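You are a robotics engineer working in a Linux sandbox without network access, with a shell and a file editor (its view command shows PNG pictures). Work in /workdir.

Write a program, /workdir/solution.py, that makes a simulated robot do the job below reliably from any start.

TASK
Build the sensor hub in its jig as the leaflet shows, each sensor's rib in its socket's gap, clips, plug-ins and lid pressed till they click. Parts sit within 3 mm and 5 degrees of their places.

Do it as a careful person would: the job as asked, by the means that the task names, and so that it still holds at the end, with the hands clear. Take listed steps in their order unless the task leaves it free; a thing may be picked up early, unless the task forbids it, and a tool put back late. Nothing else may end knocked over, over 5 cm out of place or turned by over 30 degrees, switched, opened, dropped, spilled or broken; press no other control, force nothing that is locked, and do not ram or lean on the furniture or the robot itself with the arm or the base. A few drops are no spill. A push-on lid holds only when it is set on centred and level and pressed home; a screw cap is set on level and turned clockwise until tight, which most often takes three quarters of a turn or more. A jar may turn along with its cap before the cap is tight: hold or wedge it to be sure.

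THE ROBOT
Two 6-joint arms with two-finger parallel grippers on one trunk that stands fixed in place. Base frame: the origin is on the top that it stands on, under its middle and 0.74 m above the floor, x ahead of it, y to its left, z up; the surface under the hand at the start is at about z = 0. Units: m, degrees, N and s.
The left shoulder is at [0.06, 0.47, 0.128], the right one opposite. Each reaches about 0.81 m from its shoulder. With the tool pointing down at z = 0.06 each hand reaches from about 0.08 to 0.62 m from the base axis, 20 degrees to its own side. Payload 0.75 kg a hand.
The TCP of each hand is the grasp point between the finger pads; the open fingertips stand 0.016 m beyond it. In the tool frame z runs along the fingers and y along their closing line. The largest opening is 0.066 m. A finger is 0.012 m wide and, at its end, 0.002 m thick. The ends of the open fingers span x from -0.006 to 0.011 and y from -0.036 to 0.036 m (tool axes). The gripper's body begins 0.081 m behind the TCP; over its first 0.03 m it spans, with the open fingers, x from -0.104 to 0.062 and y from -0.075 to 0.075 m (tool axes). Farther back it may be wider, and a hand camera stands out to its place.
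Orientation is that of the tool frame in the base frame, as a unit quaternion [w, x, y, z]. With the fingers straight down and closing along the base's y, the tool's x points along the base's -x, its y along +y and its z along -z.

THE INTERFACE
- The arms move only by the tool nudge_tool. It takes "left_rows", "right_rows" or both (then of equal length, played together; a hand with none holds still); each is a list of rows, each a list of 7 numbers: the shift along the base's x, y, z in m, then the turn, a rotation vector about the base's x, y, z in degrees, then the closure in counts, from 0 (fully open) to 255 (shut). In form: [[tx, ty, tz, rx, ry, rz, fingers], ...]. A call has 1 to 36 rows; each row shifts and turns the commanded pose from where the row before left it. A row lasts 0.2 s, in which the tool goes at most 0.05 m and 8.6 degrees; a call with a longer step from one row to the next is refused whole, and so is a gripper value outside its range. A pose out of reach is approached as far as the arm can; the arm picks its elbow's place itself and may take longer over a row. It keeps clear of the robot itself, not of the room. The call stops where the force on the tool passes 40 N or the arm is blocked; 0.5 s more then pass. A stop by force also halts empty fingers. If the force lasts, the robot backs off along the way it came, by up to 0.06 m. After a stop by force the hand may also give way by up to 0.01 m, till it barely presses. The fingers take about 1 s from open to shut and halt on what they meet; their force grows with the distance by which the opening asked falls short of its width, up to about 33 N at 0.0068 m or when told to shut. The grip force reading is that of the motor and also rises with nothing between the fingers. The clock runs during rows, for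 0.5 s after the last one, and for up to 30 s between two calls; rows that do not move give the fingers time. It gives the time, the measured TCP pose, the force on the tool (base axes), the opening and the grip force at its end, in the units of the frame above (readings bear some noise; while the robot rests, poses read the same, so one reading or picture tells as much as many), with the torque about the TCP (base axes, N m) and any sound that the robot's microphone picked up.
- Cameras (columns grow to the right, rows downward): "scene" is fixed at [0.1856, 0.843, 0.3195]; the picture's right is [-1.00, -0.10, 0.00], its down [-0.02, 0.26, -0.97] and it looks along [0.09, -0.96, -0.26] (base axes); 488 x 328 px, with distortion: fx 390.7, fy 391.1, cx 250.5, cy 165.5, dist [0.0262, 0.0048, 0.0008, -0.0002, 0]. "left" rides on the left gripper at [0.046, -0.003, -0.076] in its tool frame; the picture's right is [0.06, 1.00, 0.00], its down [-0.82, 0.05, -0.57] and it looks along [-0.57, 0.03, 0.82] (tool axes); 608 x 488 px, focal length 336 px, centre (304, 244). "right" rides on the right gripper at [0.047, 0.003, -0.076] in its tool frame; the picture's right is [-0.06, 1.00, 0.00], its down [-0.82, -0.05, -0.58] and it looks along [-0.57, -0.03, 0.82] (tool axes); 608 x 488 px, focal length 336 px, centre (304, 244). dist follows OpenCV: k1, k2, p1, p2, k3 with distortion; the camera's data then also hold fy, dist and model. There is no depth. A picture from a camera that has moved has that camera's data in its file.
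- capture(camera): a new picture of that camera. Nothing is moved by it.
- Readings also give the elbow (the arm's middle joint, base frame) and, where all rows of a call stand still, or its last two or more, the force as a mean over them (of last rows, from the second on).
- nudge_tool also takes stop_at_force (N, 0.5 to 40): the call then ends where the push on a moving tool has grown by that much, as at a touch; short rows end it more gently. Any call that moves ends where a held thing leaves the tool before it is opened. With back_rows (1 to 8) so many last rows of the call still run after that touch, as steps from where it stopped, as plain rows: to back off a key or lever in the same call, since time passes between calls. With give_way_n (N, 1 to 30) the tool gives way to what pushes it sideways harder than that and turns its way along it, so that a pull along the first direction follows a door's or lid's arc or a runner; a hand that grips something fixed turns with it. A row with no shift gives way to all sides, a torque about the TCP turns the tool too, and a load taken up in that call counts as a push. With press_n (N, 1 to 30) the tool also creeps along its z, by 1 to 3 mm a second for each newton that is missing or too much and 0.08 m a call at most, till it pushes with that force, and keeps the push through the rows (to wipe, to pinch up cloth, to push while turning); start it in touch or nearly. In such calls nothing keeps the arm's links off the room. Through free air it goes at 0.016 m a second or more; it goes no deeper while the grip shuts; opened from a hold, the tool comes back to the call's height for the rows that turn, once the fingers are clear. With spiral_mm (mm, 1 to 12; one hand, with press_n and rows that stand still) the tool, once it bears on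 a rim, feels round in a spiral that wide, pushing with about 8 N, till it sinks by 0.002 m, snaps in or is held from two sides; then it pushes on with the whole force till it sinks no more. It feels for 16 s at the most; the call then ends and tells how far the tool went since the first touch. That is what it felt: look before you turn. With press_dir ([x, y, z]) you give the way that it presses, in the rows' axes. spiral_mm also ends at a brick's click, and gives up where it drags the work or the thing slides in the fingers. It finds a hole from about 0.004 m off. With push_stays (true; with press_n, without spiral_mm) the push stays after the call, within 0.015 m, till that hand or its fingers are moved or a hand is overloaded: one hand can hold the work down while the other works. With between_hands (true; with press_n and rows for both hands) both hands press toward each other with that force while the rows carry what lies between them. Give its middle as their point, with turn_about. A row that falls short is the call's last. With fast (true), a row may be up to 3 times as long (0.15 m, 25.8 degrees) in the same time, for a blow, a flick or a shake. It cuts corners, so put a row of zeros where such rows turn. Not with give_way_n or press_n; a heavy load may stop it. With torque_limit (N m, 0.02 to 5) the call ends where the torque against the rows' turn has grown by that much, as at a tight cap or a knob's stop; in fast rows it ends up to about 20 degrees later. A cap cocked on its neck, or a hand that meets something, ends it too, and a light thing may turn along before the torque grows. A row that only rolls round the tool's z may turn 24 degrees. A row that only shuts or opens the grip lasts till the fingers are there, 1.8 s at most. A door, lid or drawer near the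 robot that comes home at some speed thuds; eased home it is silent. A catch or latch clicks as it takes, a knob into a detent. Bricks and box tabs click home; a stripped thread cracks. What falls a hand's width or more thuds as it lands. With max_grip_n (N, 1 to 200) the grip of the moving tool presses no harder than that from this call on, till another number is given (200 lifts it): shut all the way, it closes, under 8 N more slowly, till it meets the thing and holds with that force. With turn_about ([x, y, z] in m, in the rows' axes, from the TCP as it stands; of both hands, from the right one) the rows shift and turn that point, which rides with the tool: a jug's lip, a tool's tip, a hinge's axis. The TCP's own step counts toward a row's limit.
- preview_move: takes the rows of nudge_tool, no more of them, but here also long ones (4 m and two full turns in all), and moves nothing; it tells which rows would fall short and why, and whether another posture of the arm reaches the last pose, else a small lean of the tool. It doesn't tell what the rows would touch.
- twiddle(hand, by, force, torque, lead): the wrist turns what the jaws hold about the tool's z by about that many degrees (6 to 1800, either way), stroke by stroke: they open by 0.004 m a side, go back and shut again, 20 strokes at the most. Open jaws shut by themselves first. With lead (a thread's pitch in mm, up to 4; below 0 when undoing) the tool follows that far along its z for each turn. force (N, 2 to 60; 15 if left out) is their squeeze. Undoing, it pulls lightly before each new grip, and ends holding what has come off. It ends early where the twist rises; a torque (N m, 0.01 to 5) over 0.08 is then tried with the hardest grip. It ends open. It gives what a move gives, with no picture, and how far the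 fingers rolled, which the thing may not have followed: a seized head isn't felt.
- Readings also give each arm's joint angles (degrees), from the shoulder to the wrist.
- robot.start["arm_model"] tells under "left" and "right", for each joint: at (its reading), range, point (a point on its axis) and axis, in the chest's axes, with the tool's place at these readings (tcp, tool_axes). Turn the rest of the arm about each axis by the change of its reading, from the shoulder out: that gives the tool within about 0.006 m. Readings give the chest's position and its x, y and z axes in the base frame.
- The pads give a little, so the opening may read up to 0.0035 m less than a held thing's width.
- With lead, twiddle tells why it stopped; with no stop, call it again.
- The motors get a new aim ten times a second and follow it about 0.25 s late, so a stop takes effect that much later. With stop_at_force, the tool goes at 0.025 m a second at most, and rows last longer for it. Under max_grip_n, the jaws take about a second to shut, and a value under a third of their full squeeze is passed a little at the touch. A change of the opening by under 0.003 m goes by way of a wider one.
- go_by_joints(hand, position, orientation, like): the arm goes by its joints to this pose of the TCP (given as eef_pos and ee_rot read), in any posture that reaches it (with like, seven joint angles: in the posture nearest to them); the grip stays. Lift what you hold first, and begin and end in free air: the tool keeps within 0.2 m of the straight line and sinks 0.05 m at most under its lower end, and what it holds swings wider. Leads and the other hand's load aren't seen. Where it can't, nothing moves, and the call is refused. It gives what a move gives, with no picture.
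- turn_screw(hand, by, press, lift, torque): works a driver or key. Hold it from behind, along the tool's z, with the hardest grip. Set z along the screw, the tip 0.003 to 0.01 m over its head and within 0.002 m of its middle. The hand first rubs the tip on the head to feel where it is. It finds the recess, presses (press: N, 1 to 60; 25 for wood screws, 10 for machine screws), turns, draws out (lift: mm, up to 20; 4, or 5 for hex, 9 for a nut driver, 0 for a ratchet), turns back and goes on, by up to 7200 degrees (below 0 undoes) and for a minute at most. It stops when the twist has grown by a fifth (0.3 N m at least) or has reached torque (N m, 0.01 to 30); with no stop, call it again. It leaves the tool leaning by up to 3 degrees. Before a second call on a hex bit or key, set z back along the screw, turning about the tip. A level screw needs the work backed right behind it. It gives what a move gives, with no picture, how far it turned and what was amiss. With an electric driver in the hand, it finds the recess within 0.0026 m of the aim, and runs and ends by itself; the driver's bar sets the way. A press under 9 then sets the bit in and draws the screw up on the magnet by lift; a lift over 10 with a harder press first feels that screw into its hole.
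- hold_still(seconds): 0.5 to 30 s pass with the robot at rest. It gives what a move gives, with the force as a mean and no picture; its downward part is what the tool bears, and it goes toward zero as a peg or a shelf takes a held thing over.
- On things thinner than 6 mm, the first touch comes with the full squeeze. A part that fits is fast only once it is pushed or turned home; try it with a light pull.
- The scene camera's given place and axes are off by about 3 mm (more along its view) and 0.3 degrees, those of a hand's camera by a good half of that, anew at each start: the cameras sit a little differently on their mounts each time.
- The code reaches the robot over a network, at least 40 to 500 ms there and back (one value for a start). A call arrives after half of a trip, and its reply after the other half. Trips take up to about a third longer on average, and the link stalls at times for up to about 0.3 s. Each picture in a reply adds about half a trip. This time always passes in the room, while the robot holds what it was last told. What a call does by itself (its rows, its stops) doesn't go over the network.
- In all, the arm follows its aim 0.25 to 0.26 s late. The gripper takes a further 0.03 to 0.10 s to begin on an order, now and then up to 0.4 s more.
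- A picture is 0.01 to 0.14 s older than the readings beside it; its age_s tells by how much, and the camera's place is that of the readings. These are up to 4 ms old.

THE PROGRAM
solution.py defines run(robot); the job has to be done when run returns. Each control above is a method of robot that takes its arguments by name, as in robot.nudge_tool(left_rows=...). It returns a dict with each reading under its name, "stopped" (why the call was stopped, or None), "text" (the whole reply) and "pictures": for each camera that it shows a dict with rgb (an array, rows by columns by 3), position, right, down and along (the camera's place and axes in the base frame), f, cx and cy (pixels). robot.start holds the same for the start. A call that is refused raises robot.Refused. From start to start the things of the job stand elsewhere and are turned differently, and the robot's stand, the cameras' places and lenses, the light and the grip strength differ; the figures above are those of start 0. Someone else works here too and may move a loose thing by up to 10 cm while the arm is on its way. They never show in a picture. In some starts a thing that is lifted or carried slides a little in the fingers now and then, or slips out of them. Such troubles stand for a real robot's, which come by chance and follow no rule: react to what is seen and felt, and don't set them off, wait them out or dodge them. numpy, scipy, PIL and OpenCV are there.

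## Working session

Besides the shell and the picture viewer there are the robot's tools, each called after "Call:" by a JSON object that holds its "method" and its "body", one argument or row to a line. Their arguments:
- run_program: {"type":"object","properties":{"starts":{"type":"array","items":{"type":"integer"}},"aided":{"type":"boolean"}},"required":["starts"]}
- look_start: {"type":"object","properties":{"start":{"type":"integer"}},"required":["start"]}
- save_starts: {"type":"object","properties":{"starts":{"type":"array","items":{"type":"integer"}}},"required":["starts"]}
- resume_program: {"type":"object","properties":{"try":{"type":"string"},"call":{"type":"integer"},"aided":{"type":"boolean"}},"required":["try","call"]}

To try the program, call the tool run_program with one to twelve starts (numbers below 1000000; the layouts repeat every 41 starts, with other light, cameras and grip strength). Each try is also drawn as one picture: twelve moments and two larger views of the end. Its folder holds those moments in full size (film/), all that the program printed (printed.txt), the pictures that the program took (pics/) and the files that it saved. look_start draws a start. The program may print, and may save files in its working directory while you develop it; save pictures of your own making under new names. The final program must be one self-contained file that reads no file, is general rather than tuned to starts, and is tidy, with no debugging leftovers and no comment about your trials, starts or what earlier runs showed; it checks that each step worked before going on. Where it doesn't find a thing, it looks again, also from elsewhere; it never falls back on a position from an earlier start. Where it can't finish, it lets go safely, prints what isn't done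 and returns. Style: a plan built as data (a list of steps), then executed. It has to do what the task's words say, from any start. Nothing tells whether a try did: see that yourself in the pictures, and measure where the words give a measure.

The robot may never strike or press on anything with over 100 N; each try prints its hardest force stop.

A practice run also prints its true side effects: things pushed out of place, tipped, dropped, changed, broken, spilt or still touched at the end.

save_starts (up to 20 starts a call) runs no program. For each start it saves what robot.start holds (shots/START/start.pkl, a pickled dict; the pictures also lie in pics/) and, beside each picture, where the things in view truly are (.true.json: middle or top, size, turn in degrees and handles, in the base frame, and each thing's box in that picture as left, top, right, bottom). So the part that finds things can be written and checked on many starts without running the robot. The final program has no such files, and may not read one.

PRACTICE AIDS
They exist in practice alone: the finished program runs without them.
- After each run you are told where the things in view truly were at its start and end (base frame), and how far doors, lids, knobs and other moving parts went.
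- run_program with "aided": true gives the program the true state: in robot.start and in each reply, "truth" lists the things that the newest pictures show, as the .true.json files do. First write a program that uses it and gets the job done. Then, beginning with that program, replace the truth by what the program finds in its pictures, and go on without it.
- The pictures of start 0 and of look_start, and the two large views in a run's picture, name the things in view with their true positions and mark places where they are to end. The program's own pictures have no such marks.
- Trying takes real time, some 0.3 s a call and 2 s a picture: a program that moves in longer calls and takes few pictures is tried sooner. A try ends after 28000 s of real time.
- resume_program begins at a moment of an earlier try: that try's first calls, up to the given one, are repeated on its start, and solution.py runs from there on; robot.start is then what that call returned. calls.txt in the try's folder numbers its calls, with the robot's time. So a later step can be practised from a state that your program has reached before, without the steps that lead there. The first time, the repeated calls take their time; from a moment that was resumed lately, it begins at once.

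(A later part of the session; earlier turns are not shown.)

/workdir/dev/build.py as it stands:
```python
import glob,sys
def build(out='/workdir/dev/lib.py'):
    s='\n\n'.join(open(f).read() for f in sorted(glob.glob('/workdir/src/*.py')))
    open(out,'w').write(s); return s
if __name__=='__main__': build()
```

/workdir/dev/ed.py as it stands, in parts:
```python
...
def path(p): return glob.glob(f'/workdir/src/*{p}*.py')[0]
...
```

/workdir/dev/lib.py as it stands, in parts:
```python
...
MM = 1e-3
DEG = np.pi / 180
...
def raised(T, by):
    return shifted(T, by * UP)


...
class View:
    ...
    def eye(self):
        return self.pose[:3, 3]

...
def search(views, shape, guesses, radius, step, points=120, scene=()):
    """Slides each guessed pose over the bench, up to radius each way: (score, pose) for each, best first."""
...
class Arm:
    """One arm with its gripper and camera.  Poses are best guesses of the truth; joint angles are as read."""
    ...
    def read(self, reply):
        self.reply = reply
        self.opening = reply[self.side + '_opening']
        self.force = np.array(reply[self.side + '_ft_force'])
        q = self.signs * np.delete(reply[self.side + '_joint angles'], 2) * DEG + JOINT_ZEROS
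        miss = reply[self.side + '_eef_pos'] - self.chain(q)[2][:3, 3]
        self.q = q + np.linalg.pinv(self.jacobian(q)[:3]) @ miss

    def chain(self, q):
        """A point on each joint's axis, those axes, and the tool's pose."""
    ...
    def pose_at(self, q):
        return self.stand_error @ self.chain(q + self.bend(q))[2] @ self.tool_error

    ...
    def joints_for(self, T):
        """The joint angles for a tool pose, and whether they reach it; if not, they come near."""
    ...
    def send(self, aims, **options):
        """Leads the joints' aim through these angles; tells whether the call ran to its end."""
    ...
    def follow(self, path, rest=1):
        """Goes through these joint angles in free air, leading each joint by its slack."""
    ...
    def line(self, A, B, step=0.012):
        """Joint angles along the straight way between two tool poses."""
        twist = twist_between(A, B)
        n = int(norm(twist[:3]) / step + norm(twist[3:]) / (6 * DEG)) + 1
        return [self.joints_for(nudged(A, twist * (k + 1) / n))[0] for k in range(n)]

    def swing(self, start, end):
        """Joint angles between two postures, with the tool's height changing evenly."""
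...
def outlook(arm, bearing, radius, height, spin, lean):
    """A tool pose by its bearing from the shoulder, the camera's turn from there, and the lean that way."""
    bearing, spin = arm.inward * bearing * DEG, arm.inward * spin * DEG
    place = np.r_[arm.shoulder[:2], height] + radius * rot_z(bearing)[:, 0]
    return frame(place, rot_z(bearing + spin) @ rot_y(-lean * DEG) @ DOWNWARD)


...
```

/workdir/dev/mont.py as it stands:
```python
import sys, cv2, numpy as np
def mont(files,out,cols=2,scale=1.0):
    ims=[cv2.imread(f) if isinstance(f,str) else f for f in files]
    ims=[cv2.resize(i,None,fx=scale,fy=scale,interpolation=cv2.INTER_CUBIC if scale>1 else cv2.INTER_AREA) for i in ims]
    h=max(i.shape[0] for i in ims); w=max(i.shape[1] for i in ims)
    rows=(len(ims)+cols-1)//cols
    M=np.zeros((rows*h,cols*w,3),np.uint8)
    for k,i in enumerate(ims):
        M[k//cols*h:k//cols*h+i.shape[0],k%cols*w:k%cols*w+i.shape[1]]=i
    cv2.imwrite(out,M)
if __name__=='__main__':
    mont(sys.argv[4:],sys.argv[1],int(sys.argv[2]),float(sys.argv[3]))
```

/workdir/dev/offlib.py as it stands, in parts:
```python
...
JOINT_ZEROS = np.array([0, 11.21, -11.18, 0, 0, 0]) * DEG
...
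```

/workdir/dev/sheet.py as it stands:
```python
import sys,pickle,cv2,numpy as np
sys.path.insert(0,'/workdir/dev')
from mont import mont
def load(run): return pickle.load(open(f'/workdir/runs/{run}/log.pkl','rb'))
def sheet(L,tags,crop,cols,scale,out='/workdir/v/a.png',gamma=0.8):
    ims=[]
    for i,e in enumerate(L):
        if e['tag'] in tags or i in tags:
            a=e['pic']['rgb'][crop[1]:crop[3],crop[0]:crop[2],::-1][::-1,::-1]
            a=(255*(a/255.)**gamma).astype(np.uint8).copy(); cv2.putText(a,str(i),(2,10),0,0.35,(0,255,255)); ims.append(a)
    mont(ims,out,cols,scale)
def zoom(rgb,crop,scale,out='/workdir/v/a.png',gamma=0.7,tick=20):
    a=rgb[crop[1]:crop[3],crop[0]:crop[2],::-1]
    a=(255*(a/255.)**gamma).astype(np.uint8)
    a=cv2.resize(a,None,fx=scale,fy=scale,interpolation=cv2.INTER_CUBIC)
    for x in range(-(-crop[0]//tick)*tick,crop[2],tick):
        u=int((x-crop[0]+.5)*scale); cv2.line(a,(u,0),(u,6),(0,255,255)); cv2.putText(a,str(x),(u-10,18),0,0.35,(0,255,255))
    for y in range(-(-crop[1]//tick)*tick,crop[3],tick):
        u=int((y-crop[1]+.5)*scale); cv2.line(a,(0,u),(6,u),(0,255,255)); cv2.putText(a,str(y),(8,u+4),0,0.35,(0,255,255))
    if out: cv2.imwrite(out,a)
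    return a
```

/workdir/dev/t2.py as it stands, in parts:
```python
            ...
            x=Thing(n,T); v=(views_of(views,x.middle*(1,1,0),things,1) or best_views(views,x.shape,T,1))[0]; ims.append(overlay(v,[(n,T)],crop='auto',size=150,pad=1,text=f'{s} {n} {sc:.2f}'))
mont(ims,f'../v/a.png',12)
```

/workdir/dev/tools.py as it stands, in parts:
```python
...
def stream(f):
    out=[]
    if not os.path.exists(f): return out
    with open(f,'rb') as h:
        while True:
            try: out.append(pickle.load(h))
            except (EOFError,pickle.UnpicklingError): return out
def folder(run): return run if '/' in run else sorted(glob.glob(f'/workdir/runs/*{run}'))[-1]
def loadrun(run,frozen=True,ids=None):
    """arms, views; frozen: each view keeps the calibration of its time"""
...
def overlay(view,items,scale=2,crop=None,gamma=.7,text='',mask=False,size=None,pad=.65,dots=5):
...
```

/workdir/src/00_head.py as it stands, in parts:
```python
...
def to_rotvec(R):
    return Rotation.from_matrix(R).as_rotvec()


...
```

```bash
cd /workdir && cat > solution.py <<'E'
import sys; sys.path.insert(0,'/workdir/dev')
from lib import *
import pickle, devlog
def run(robot):
    pickle.dump(robot.start,open('start.pkl','wb')); D=[]
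    arm=Arm(robot,'left' if devlog.START%2 else 'right')
    def rec(tag): D.append((tag,arm.aim,arm.q,arm.force,arm.reply[arm.side+'_joint angles'],arm.reply[arm.side+'_eef_pos'],arm.reply['time_s']))
    arm.follow(arm.swing(arm.q,arm.joints_for(outlook(arm,0,.5,.07,0,0))[0])); rec('still')
    for k in range(10): arm.read(robot.hold_still(seconds=.5)); rec('still')
    for k in range(15): arm.send([arm.aim]); rec('zero')
    for k in range(10): arm.send([arm.aim]*8); rec('zero8')
    for j,st in ((4,.04),(3,.04),(0,.04),(2,.08),(1,.15)):
        for s in [1]*14+[-1]*20+[1]*12:
            arm.send([arm.aim+np.eye(6)[j]*s*st*DEG]); rec(f'j{j}')
    for s in [-1]*20+[1]*20:
        arm.send([arm.joints_for(raised(arm.pose_at(arm.aim),s*MM))[0]]); rec('z')
    pickle.dump(D,open('steps.pkl','wb'))
    print(robot.preview_move(**{arm.side+'_rows':[[-.4,0,0,0,0,0,0]]}))
E
```

```text
(no output)
```

Call:
{"method": "run_program", "body": {
  "starts": [9,50]
}}

```text
start 9: the program ran to its end; ended at 273 s after 307 calls; force stops 0; side effects: none; picture: runs/011_start9/film.png
truly, at the start (base frame, m): hub board middle [0.411, 0.046, 0.012], turned -110.0 degrees; white spacer middle [0.3, 0.296, 0.011], turned -6.0 degrees; white spacer middle [0.078, 0.255, 0.007], turned -137.0 degrees; yellow board clip middle [0.362, 0.228, 0.007], turned -122.0 degrees; flex sensor middle [0.234, -0.246, 0.022], turned 5.0 degrees; flex sensor middle [0.019, -0.259, 0.018], turned -80.0 degrees; flex sensor middle [0.053, -0.181, 0.018], turned -79.0 degrees; blue relay middle [0.228, -0.213, 0.016], turned -10.0 degrees; blue relay middle [0.432, -0.113, 0.012], turned -105.0 degrees; red fuse middle [0.397, -0.204, 0.002], turned -151.0 degrees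; hub lid middle [0.396, -0.377, 0.033], turned -90.0 degrees; spacer tray middle [0.24, 0.215, 0.005], turned -90.0 degrees; hub base middle [0.245, -0.05, 0.023], turned -90.0 degrees; plug-in tray middle [0.24, -0.315, 0.005], turned -90.0 degrees; hub leaflet middle [0.595, -0.084, 0.133], turned -91.0 degrees
truly, at the end (base frame, m): hub board middle [0.411, 0.046, 0.012], turned -110.0 degrees; white spacer middle [0.3, 0.296, 0.011], turned -6.0 degrees; white spacer middle [0.078, 0.255, 0.007], turned -137.0 degrees; yellow board clip middle [0.362, 0.228, 0.007], turned -122.0 degrees; flex sensor middle [0.234, -0.246, 0.022], turned 5.0 degrees; flex sensor middle [0.019, -0.259, 0.018], turned -80.0 degrees; flex sensor middle [0.053, -0.181, 0.018], turned -79.0 degrees; blue relay middle [0.228, -0.213, 0.016], turned -10.0 degrees; blue relay middle [0.432, -0.113, 0.012], turned -105.0 degrees; red fuse middle [0.397, -0.204, 0.002], turned -151.0 degrees; hub lid middle [0.396, -0.377, 0.033], turned -90.0 degrees; plug-in tray middle [0.24, -0.315, 0.005], turned -90.0 degrees; hub leaflet middle [0.595, -0.084, 0.133], turned -91.0 degrees; hub base middle [0.245, -0.05, 0.023], turned -90.0 degrees; spacer tray middle [0.24, 0.215, 0.005], turned -90.0 degrees
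{'stopped': None, 'text': "left hand would fall short: row 1 (row 1: the arm would meet the robot's body; short by 0.032 m and 0.0 degrees; no clear posture reaches the last pose from here)", 'left hand would fall short': "row 1 (row 1: the arm would meet the robot's body; short by 0.032 m and 0.0 degrees; no clear posture reaches the last pose from here)", 'pictures': {}}

start 50: the program ran to its end; ended at 299 s after 307 calls; force stops 0; side effects: none; picture: runs/011_start50/film.png
truly, at the start (base frame, m): hub board middle [0.411, 0.046, 0.012], turned -110.0 degrees; white spacer middle [0.106, -0.002, 0.007], turned 169.0 degrees; white spacer middle [0.3, 0.296, 0.011], turned -6.0 degrees; white spacer middle [0.078, 0.255, 0.007], turned -137.0 degrees; white spacer middle [0.144, -0.097, 0.006], turned 95.0 degrees; yellow board clip middle [0.128, 0.324, 0.007], turned -48.0 degrees; yellow board clip middle [0.362, 0.228, 0.007], turned -122.0 degrees; flex sensor middle [0.219, -0.492, 0.018], turned 138.0 degrees; flex sensor middle [0.234, -0.246, 0.022], turned 5.0 degrees; flex sensor middle [0.019, -0.259, 0.018], turned -80.0 degrees; flex sensor middle [0.053, -0.181, 0.018], turned -79.0 degrees; blue relay middle [0.228, -0.213, 0.016], turned -10.0 degrees; blue relay middle [0.432, -0.113, 0.012], turned -105.0 degrees; red fuse middle [0.397, -0.204, 0.002], turned -151.0 degrees; hub lid middle [0.396, -0.377, 0.033], turned -90.0 degrees; spacer tray middle [0.24, 0.215, 0.005], turned -90.0 degrees
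truly, at the end (base frame, m): hub board middle [0.411, 0.046, 0.012], turned -110.0 degrees; white spacer middle [0.106, -0.002, 0.007], turned 169.0 degrees; white spacer middle [0.3, 0.296, 0.011], turned -6.0 degrees; white spacer middle [0.078, 0.255, 0.007], turned -137.0 degrees; white spacer middle [0.144, -0.097, 0.006], turned 95.0 degrees; yellow board clip middle [0.128, 0.324, 0.007], turned -48.0 degrees; yellow board clip middle [0.362, 0.228, 0.007], turned -122.0 degrees; flex sensor middle [0.219, -0.492, 0.018], turned 138.0 degrees; flex sensor middle [0.234, -0.246, 0.022], turned 5.0 degrees; flex sensor middle [0.019, -0.259, 0.018], turned -80.0 degrees; flex sensor middle [0.053, -0.181, 0.018], turned -79.0 degrees; blue relay middle [0.228, -0.213, 0.016], turned -10.0 degrees; blue relay middle [0.432, -0.113, 0.012], turned -105.0 degrees; hub lid middle [0.396, -0.377, 0.033], turned -90.0 degrees; spacer tray middle [0.24, 0.215, 0.005], turned -90.0 degrees; hub base middle [0.245, -0.05, 0.023], turned -90.0 degrees
{'stopped': None, 'text': "right hand would fall short: row 1 (row 1: the arm would meet the robot's body; short by 0.03 m and 0.0 degrees; no clear posture reaches the last pose from here)", 'right hand would fall short': "row 1 (row 1: the arm would meet the robot's body; short by 0.03 m and 0.0 degrees; no clear posture reaches the last pose from here)", 'pictures': {}}
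```

```bash
cd /workdir/dev && cat > t.py <<'E'
from tools import *
ims=[]
for j in range(6):
  for s in (9,50):
    D=pickle.load(open(f'../runs/011_start{s}/steps.pkl','rb'))
    a=np.array([d[1] for d in D])/DEG; q=np.array([d[2] for d in D])/DEG
    im=np.full((170,720,3),255,np.uint8); x=a[:,j]-a[0,j]; y=q[:,j]-q[0,j]; lo=min(x.min(),y.min()); hi=max(x.max(),y.max())
    for v,c in ((x,(255,150,150)),(y,(0,0,200))):
        P=np.c_[np.arange(len(v))*2.2,160-(v-lo)/(hi-lo)*145]; cv2.polylines(im,[(P*16).astype(int)],False,c,1,cv2.LINE_AA,4)
    for k in range(1,len(D)):
        if D[k][0]!=D[k-1][0]: cv2.line(im,(int(k*2.2),0),(int(k*2.2),170),(220,220,220))
    cv2.putText(im,f'j{j} {lo:.2f} {hi:.2f}',(3,12),0,.4,0); cv2.rectangle(im,(0,0),(719,169),0); ims.append(im)
mont(ims,'../v/a.png',2)
E
python3 t.py
```

```text
(no output)
```

View /workdir/v/a.png

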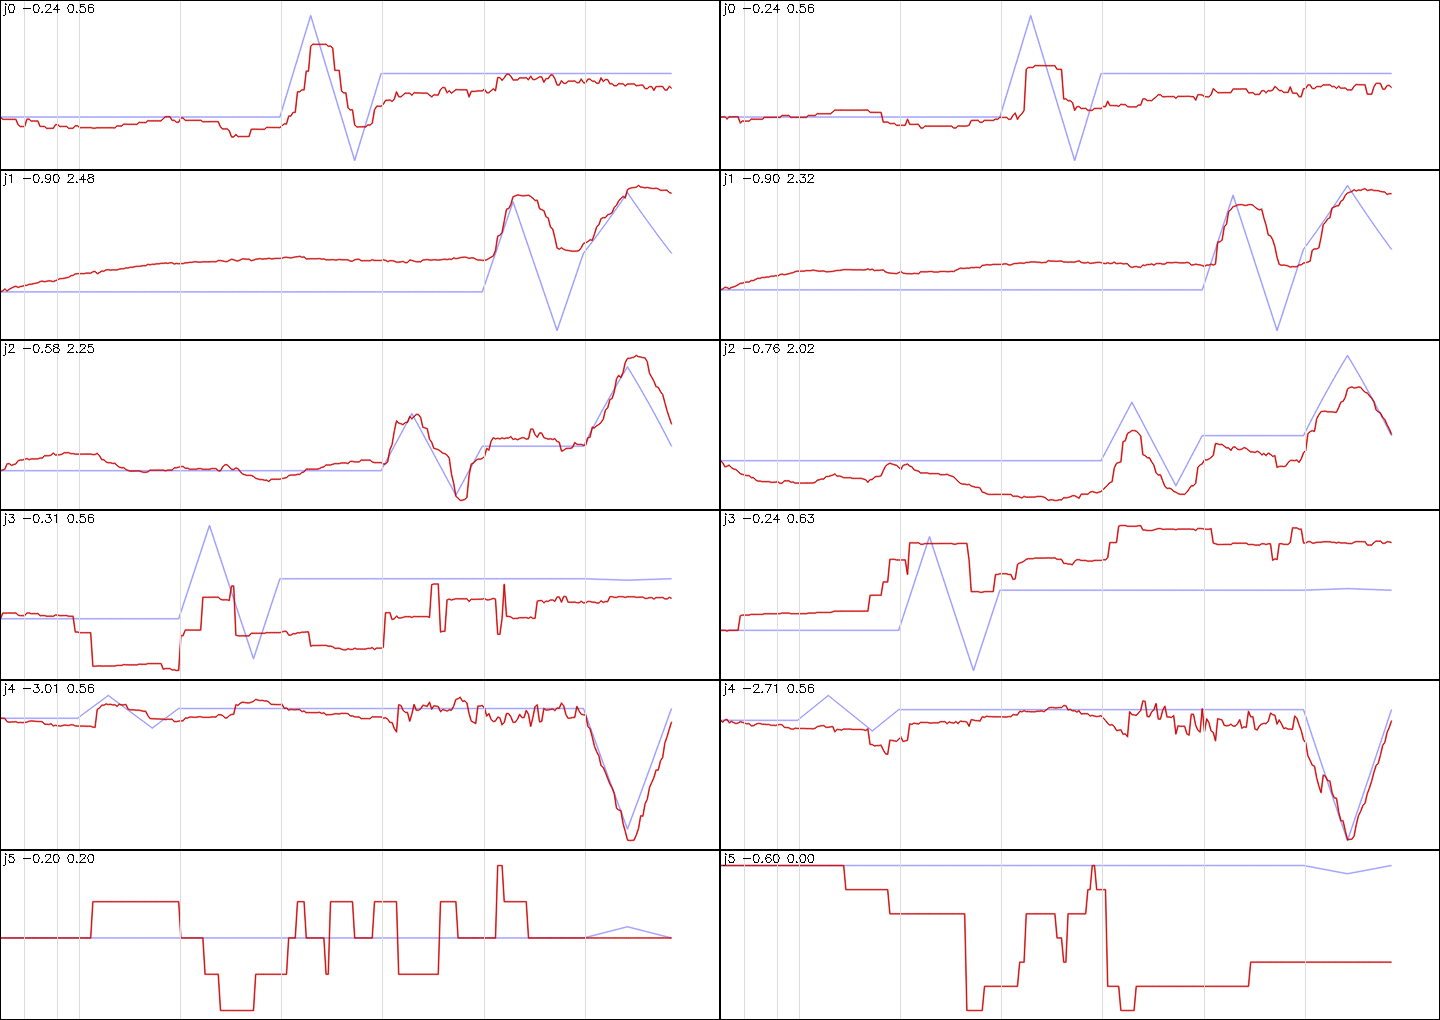

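```bash
cd /workdir/dev && cat > t.py <<'E'
from tools import *
ims=[]
for j in range(6):
  for s in (9,50):
    D=pickle.load(open(f'../runs/011_start{s}/steps.pkl','rb')); A,_=loadrun(f'011_start{s}'); arm=A['left' if s%2 else 'right']
    if j<3: x=np.array([arm.chain(d[1])[2][j,3] for d in D])/MM; y=np.array([d[5][j] for d in D])/MM
    else: k=[1,2,4][j-3]; x=np.array([d[1][k] for d in D])/DEG; y=np.array([(arm.signs*np.delete(d[4],2)+JOINT_ZEROS/DEG)[k] for d in D])
    im=np.full((170,720,3),255,np.uint8); x=x-y[0]; y=y-y[0]; lo=min(x.min(),y.min()); hi=max(x.max(),y.max())
    for v,c in ((x,(255,150,150)),(y,(0,0,200))):
        P=np.c_[np.arange(len(v))*2.2,160-(v-lo)/(hi-lo)*145]; cv2.polylines(im,[(P*16).astype(int)],False,c,1,cv2.LINE_AA,4)
    for k in range(1,len(D)):
        if D[k][0]!=D[k-1][0]: cv2.line(im,(int(k*2.2),0),(int(k*2.2),170),(220,220,220)); cv2.putText(im,D[k][0],(int(k*2.2),165),0,.35,0)
    cv2.putText(im,f'{"xyz124"[j]} {lo:.2f} {hi:.2f}',(3,12),0,.4,0); cv2.rectangle(im,(0,0),(719,169),0); ims.append(im)
mont(ims,'../v/a.png',2)
E
python3 t.py; cat ../runs/010_start35/pics/092_left.json | tr -d ' \n' | cut -c1-700
```

```text
cat: ../runs/010_start35/pics/092_left.json: No such file or directory
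```

View /workdir/v/a.png

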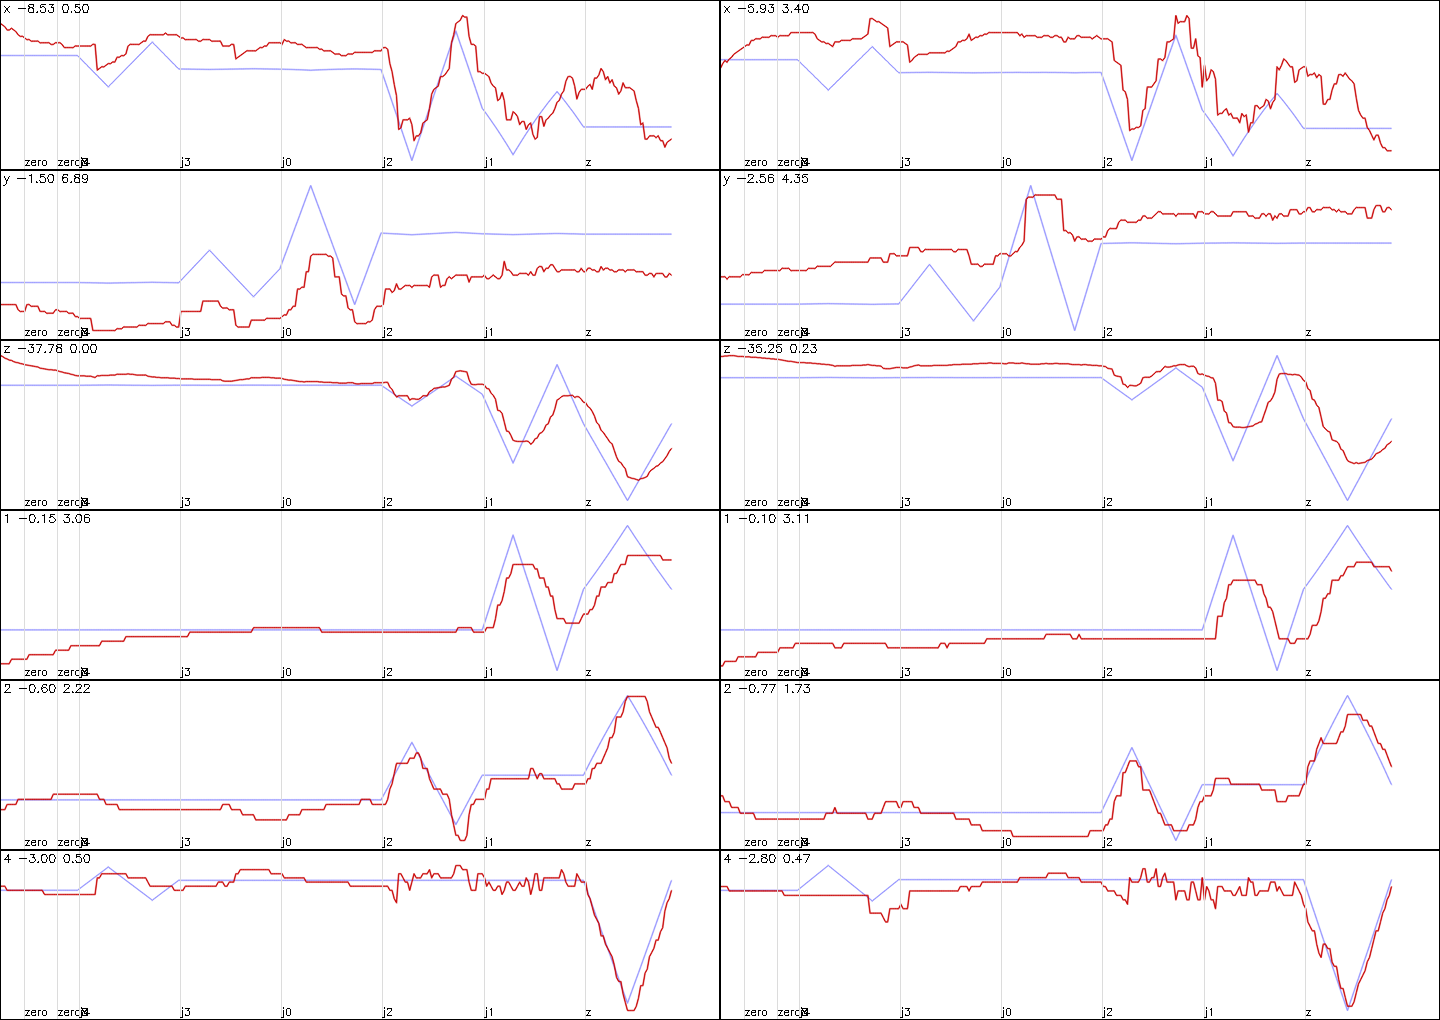

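```bash
cd /workdir && cat > solution.py <<'E'
import sys; sys.path.insert(0,'/workdir/dev')
from lib import *
import pickle, devlog
def run(robot):
    pickle.dump(robot.start,open('start.pkl','wb')); D=[]; E=np.eye(6)*DEG
    arm=Arm(robot,'left' if devlog.START%2 else 'right')
    def rec(tag): D.append((tag,arm.aim,arm.q,arm.force,arm.reply[arm.side+'_joint angles'],arm.reply[arm.side+'_eef_pos'],arm.reply['time_s']))
    up=lambda d: arm.joints_for(raised(arm.pose_at(arm.aim),d*MM))[0]
    arm.follow(arm.swing(arm.q,arm.joints_for(outlook(arm,0,.5,.07,0,0))[0])); arm.send([arm.q]); rec('still')
    for k in range(15): arm.send([arm.aim-.5*E[1],arm.aim]); rec('sh')
    for k in range(15): arm.send([arm.aim-3*E[5],arm.aim]); rec('roll')
    for k in range(15): arm.send([up(12),up(12),up(6),arm.aim]); rec('ud')
    arm.send([arm.aim-.7*E[1]])
    for name,stir in (('s',.5*E[1]),('r',3*E[5])):
      for j,st in ((4,.05),(3,.05),(0,.05)):
        for s in [1]*10+[-1]*16+[1]*12:
            a=arm.aim+E[j]*s*st; arm.send([a-stir,a]); rec(f'{name}{j}')
    pickle.dump(D,open('steps.pkl','wb'))
E
cd dev; sed -i 's/011_/012_/g; s/k=\[1,2,4\]\[j-3\]/k=[3,4,5][j-3]/; s/xyz124/xyz345/' t.py
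```

```text
(no output)
```

Call:
{"method": "run_program", "body": {
  "starts": [9,50]
}}

```text
start 9: the program ran to its end; ended at 295 s after 276 calls; force stops 0; side effects: none; picture: runs/012_start9/film.png
truly, at the start (base frame, m): hub board middle [0.411, 0.046, 0.012], turned -110.0 degrees; white spacer middle [0.3, 0.296, 0.011], turned -6.0 degrees; white spacer middle [0.078, 0.255, 0.007], turned -137.0 degrees; yellow board clip middle [0.362, 0.228, 0.007], turned -122.0 degrees; flex sensor middle [0.234, -0.246, 0.022], turned 5.0 degrees; flex sensor middle [0.019, -0.259, 0.018], turned -80.0 degrees; flex sensor middle [0.053, -0.181, 0.018], turned -79.0 degrees; blue relay middle [0.228, -0.213, 0.016], turned -10.0 degrees; blue relay middle [0.432, -0.113, 0.012], turned -105.0 degrees; red fuse middle [0.397, -0.204, 0.002], turned -151.0 degrees; hub lid middle [0.396, -0.377, 0.033], turned -90.0 degrees; spacer tray middle [0.24, 0.215, 0.005], turned -90.0 degrees; hub base middle [0.245, -0.05, 0.023], turned -90.0 degrees; plug-in tray middle [0.24, -0.315, 0.005], turned -90.0 degrees; hub leaflet middle [0.595, -0.084, 0.133], turned -91.0 degrees
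truly, at the end (base frame, m): hub board middle [0.411, 0.046, 0.012], turned -110.0 degrees; white spacer middle [0.3, 0.296, 0.011], turned -6.0 degrees; white spacer middle [0.078, 0.255, 0.007], turned -137.0 degrees; yellow board clip middle [0.362, 0.228, 0.007], turned -122.0 degrees; flex sensor middle [0.234, -0.246, 0.022], turned 5.0 degrees; flex sensor middle [0.019, -0.259, 0.018], turned -80.0 degrees; flex sensor middle [0.053, -0.181, 0.018], turned -79.0 degrees; blue relay middle [0.228, -0.213, 0.016], turned -10.0 degrees; blue relay middle [0.432, -0.113, 0.012], turned -105.0 degrees; red fuse middle [0.397, -0.204, 0.002], turned -151.0 degrees; hub lid middle [0.396, -0.377, 0.033], turned -90.0 degrees; plug-in tray middle [0.24, -0.315, 0.005], turned -90.0 degrees; hub leaflet middle [0.595, -0.084, 0.133], turned -91.0 degrees; hub base middle [0.245, -0.05, 0.023], turned -90.0 degrees; spacer tray middle [0.24, 0.215, 0.005], turned -90.0 degrees

start 50: the program ran to its end; ended at 316 s after 276 calls; force stops 0; side effects: none; picture: runs/012_start50/film.png
truly, at the start (base frame, m): hub board middle [0.411, 0.046, 0.012], turned -110.0 degrees; white spacer middle [0.106, -0.002, 0.007], turned 169.0 degrees; white spacer middle [0.3, 0.296, 0.011], turned -6.0 degrees; white spacer middle [0.078, 0.255, 0.007], turned -137.0 degrees; white spacer middle [0.144, -0.097, 0.006], turned 95.0 degrees; yellow board clip middle [0.128, 0.324, 0.007], turned -48.0 degrees; yellow board clip middle [0.362, 0.228, 0.007], turned -122.0 degrees; flex sensor middle [0.219, -0.492, 0.018], turned 138.0 degrees; flex sensor middle [0.234, -0.246, 0.022], turned 5.0 degrees; flex sensor middle [0.019, -0.259, 0.018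], turned -80.0 degrees; flex sensor middle [0.053, -0.181, 0.018], turned -79.0 degrees; blue relay middle [0.228, -0.213, 0.016], turned -10.0 degrees; blue relay middle [0.432, -0.113, 0.012], turned -105.0 degrees; red fuse middle [0.397, -0.204, 0.002], turned -151.0 degrees; hub lid middle [0.396, -0.377, 0.033], turned -90.0 degrees; spacer tray middle [0.24, 0.215, 0.005], turned -90.0 degrees
truly, at the end (base frame, m): hub board middle [0.411, 0.046, 0.012], turned -110.0 degrees; white spacer middle [0.106, -0.002, 0.007], turned 169.0 degrees; white spacer middle [0.3, 0.296, 0.011], turned -6.0 degrees; white spacer middle [0.078, 0.255, 0.007], turned -137.0 degrees; white spacer middle [0.144, -0.097, 0.006], turned 95.0 degrees; yellow board clip middle [0.128, 0.324, 0.007], turned -48.0 degrees; yellow board clip middle [0.362, 0.228, 0.007], turned -122.0 degrees; flex sensor middle [0.219, -0.492, 0.018], turned 138.0 degrees; flex sensor middle [0.234, -0.246, 0.022], turned 5.0 degrees; flex sensor middle [0.019, -0.259, 0.018], turned -80.0 degrees; flex sensor middle [0.053, -0.181, 0.018], turned -79.0 degrees; blue relay middle [0.228, -0.213, 0.016], turned -10.0 degrees; blue relay middle [0.432, -0.113, 0.012], turned -105.0 degrees; hub lid middle [0.396, -0.377, 0.033], turned -90.0 degrees; spacer tray middle [0.24, 0.215, 0.005], turned -90.0 degrees; hub base middle [0.245, -0.05, 0.023], turned -90.0 degrees
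```

```bash
cd /workdir/dev && python3 t.py
```

```text
(no output)
```

View /workdir/v/a.png

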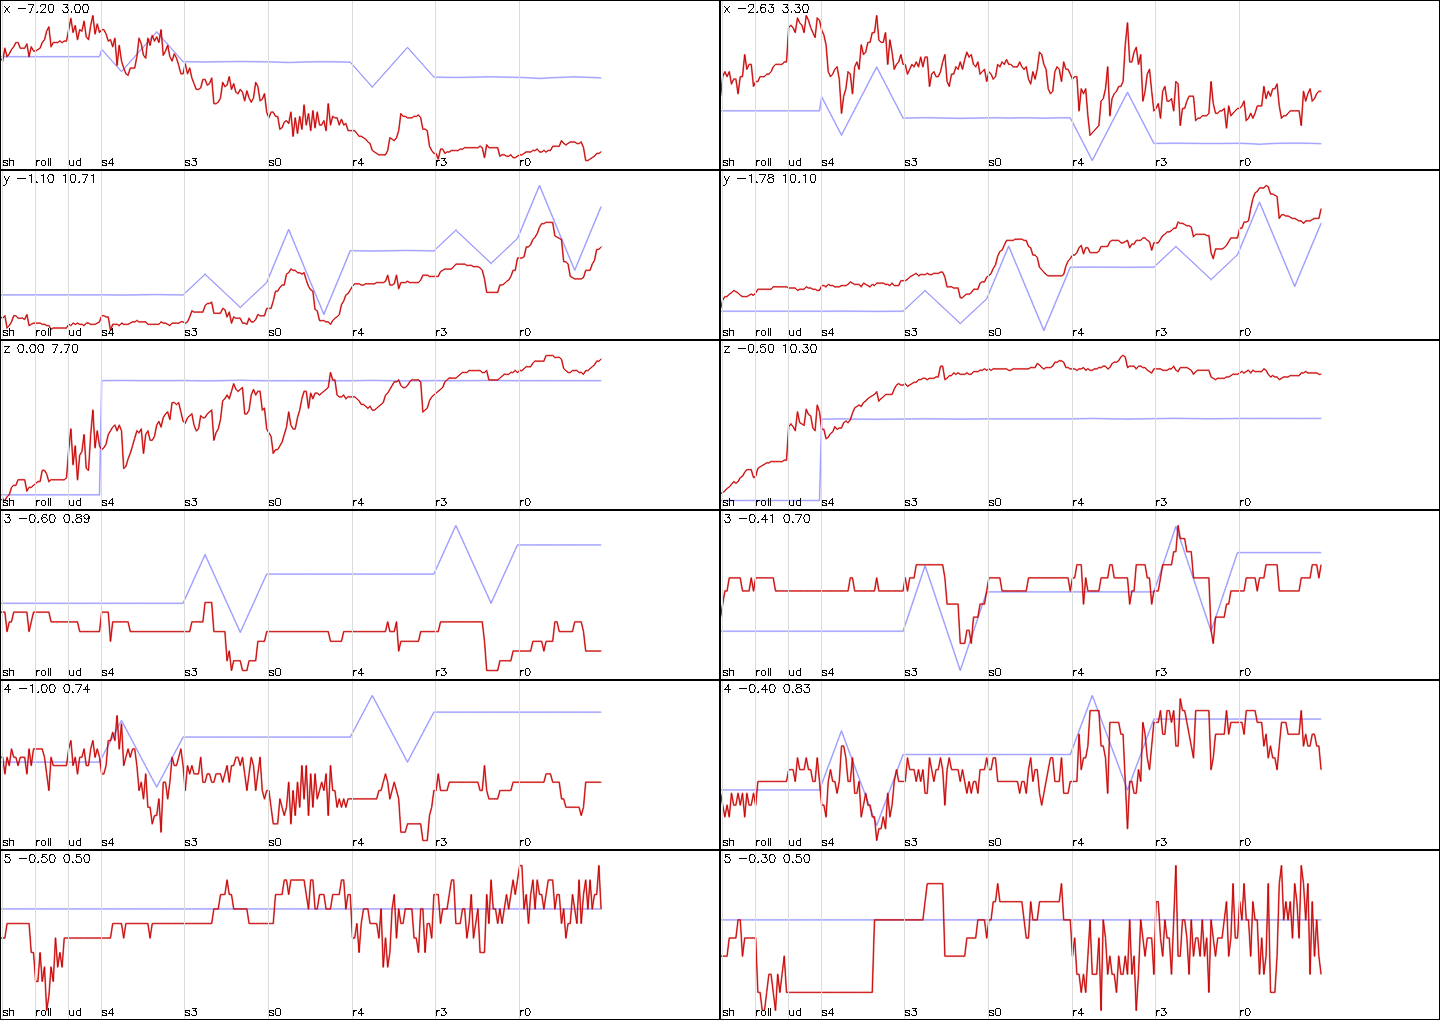

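```bash
cd /workdir && grep -B1 -A3 -E "view [0-9]+ \[" runs/010_start35/log.txt | grep "^    c" | cut -c1-70 | grep -B1 -A1 -E "view.*[1-9]\.[0-9]" | tail -60; cat runs/010_start35/pics/$(ls runs/010_start35/pics | sed -n 41p) | tr -d ' \n' | cut -c1-700
```

```text
    c375 t682.4 r619 l 38 [278.7 -99.6  54. ] F [  6.2 -12.4  -0.7] o 
    c376 view 76 [-0.9 -1.7  0. ]
    c382 t690.0 r625 l 3 [ 278.5 -103.2   60.9] F [ 2.6 -7.2  0.3] o 1
    c383 view 77 [-1.3 -1.3 -0.1]
    c389 t697.6 r631 l 3 [ 278.2 -104.2   58.6] F [-3.5 10.3 -1.2] o 1
    c390 view 78 [-1.  -1.5 -0. ]
    c404 view 79 [-0.8 -1.5  0. ]
    c405 t717.8 r658 l 2 [ 280.2 -100.8   39.2] F [ 2.5 -5.1  2.1] o 1
--
    c407 t720.6 r660 l 2 [ 281.2 -100.8   66.2] F [-3.5  9.5 -1.1] o 4
    c408 view 80 [-1.  -1.7 -0. ]
    c411 t735.7 r668 r 24 [386.2 -97.7  57.6] F [-4.  -4.7  0.2] o 45 
--
    c440 view 84 [-1.  -0.7  0. ]
    c454 view 85 [-1.2 -0.9  0.1]
    c455 t791.0 r731 r 2 [278.8 -15.1  51. ] F [1.4 2.5 2.9] o 21.1 0.
--
    c483 t830.5 r766 r 3 [277.4 -80.1  60.7] F [-1.8 -4.2 -0.5] o 13.9
    c484 view 90 [-1.2 -0.7  0.1]
    c498 view 91 [-0.7 -1.  -0. ]
--
    c505 t867.9 r800 l 33 [ 368.  -140.2   33. ] F [ 0.6 -0.7  2.7] o 
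    c506 view 93 [ 1.3 -0.6 -0.3]
    c507 t869.7 r802 l 2 [ 368.9 -140.1   32.5] F [-0.1 -0.3  0.9] o 2
--
    c515 t887.0 r816 l 36 [195.2 -66.5  85.3] F [ 0.4 -1.   2.8] o 18.
    c516 view 94 [ 0.3 -2.5 -0.2]
    c522 t894.7 r830 l 3 [196.5 -65.6  57.9] F [0.2 0.8 0.8] o 18.2 32
    c523 view 95 [ 0.3 -2.4  0.1]
    c529 t902.4 r844 l 3 [193.1 -70.9  65.9] F [-0.4 -0.3 -1.6] o 18.2
    c530 view 96 [ 0.  -2.3  0. ]
    c543 view 97 [ 0.3 -2.6 -0.2]
    c544 t921.1 r873 l 2 [198.3 -68.6  49.4] F [ 0.1 -5.6  1.3] o 25 0
--
    c546 t924.0 r874 l 2 [197.1 -71.   77. ] F [ 0.7 -6.3 -2.9] o 49.1
    c547 view 98 [ 0.2 -2.5 -0.1]
    c550 t935.9 r880 r 15 [ 315.6 -486.2   62.1] F [0.1 0.4 2.6] o 54.
--
    c591 t995.1 r953 r 30 [ 268.5 -312.6   70.6] F [ 0.3 -0.8  1.9] o 
    c592 view 105 [-0.9 -1.6 -0. ]
    c593 t996.7 r954 r 2 [ 268.6 -312.6   69.9] F [1.  0.9 1.8] o 31.9
--
    c644 t1073.0 r1023 r 3 [243.3 -26.   54.8] F [ 0.1 -0.9  1.3] o 8.
    c645 view 113 [-0.8 -1.3  0. ]
    c651 t1080.6 r1029 r 3 [243.8 -25.5  52.6] F [0.9 2.3 6. ] o 8.8 3
--
    c669 t1103.6 r1066 r 2 [244.7 -22.6  79. ] F [ 3.   4.5 -0.9] o 39
    c670 view 116 [-1.1 -0.8 -0.1]
    c672 t1111.6 r1072 r 29 [117.5 -32.9  65.5] F [0.  0.8 2.3] o 39.8
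--
    c685 t1133.3 r1084 r 31 [243.2 -53.3  70. ] F [0.3 0.5 2.9] o 8.8 
    c686 view 118 [-1.4 -0.9 -0.1]
    c692 t1141.1 r1090 r 3 [243.5 -53.1  55.9] F [-2.  -5.5 -0.2] o 8.
--
    c737 t1202.4 r1146 r 3 [242.6 -46.9  86.7] F [-0.9  0.5 -1.1] o 33
    c738 view 125 [-0.7 -1.1  0.3]
    c744 t1210.2 r1151 r 3 [243.  -46.6  85.5] F [1.4 1.8 0.2] o 33.5 
    c745 view 126 [-1.  -0.9  0.3]
    c759 view 127 [-1.2 -0.8  0.1]
    c760 t1230.2 r1179 r 2 [244.5 -46.3  78.7] F [1.1 2.  2.7] o 37.3 
{"position":[0.2788,-0.4681,0.3002],"right":[0.0595,0.9982,-0.0142],"down":[0.9096,-0.0483,0.4126],"along":[0.4112,-0.0375,-0.9109],"f":336.3,"cx":304.0,"cy":244.0,"age_s":0.035}
```

```bash
cd /workdir/dev && cat > fits.py <<'E'
from tools import *
def sheet(run,tags,names=None,ids=None,size=200,cols=7,pad=.9,limit=35,every=1,out='../v/a.png',pred=None):
    F=[f for f in stream(folder(run)+'/fits.pkl') if f['tag'] in tags and (not names or f['name'] in names) and (not ids or f['ids'][-1] in ids) and (not pred or pred(f))][::every][:limit]
    _,V=loadrun(run,ids={i for f in F for i in f['ids']})
    ims=[overlay(V[i],[(f['name'],f['pose'])],crop='auto',size=size,pad=pad,text=f"{i} {f['tag']} {f['score']:.2f}") for f in F for i in f['ids'][-2:] if i in V]
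    if out: mont(ims,out,cols)
    return ims
if __name__=='__main__': eval('sheet('+sys.argv[1]+')')
E
python3 fits.py "'010_start35',['held'],every=2"
```

```text
(no output)
```

View /workdir/v/a.png

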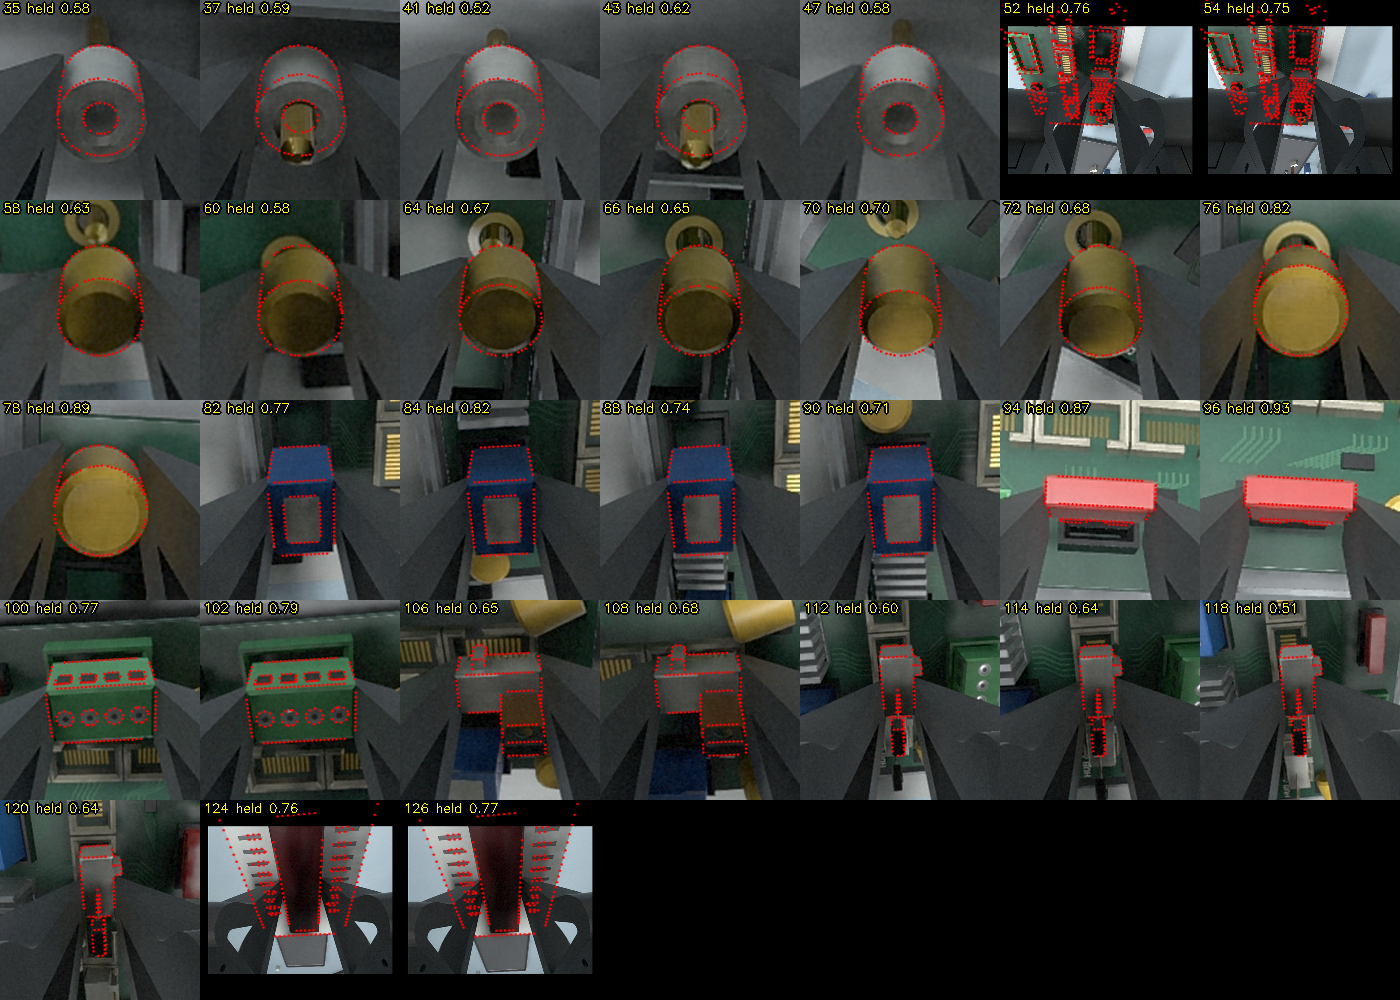

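```bash
cd /workdir/dev && cat > t.py <<'E'
from tools import *
import re
for s in (35,38,19):
    d=folder(f'010_start{s}'); M={}
    for l in open(d+'/log.txt'):
        m=re.search(r'view (\d+) (?:\[(.*)\])?',l)
        if m: M[int(m[1])]=np.array(m[2].split(),float) if m[2] else np.zeros(3)
    A,_=loadrun(d,ids=[]); V=stream(d+'/views.pkl')
    for side,a in A.items():
        R0=a.chain(a.q)[2][:3,:3]
        X=np.concatenate([np.eye(3)-a.chain(e['q'])[2][:3,:3]@R0.T for e in V if e['side']==side]); y=np.concatenate([M[e['id']] for e in V if e['side']==side])
        e=np.linalg.lstsq(X,y,rcond=None)[0]; mount=[v['mount'] for v in V if v['side']==side][-1]
        print(s,side,'e',e,'rms',(y-X@e).std().round(2),'given',a.given_mount[:3,3]/MM,'given-e',a.given_mount[:3,3]/MM-R0.T@e,'fingers',mount[:3,3]/MM,to_rotvec(a.given_mount[:3,:3])/DEG)
E
python3 t.py
```

```text
35 left e [ 0.22 -1.21 -0.31] rms 0.16 given [ 46.25  -3.81 -75.59] given-e [ 46.48  -2.6  -75.88] fingers [ 43.73  -2.97 -73.76] [-28.05 -26.59  83.41]
35 right e [-0.02 -0.89  0.35] rms 0.14 given [ 46.58   2.04 -76.15] given-e [ 46.55   2.93 -75.81] fingers [ 45.98   1.99 -75.49] [-26.88 -28.64  90.04]
38 left e [ 0.26  1.17 -0.25] rms 0.19 given [ 46.1   -1.58 -75.49] given-e [ 46.36  -2.74 -75.75] fingers [ 48.53  -2.19 -74.88] [-28.12 -26.47  83.46]
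38 right e [0.42 0.61 0.23] rms 0.18 given [ 46.08   3.5  -76.03] given-e [ 46.51   2.89 -75.79] fingers [ 49.27   3.7  -77.16] [-26.86 -28.57  90.11]
19 left e [-0.   -1.11 -0.63] rms 0.24 given [ 46.44  -3.99 -75.77] given-e [ 46.45  -2.88 -76.38] fingers [ 47.27  -4.48 -75.69] [-28.08 -26.43  83.65]
19 right e [-0.1  -0.52  0.28] rms 0.18 given [ 46.61   2.35 -76.34] given-e [ 46.5    2.87 -76.08] fingers [ 45.05   2.27 -77.11] [-26.96 -28.5   90.3 ]
```

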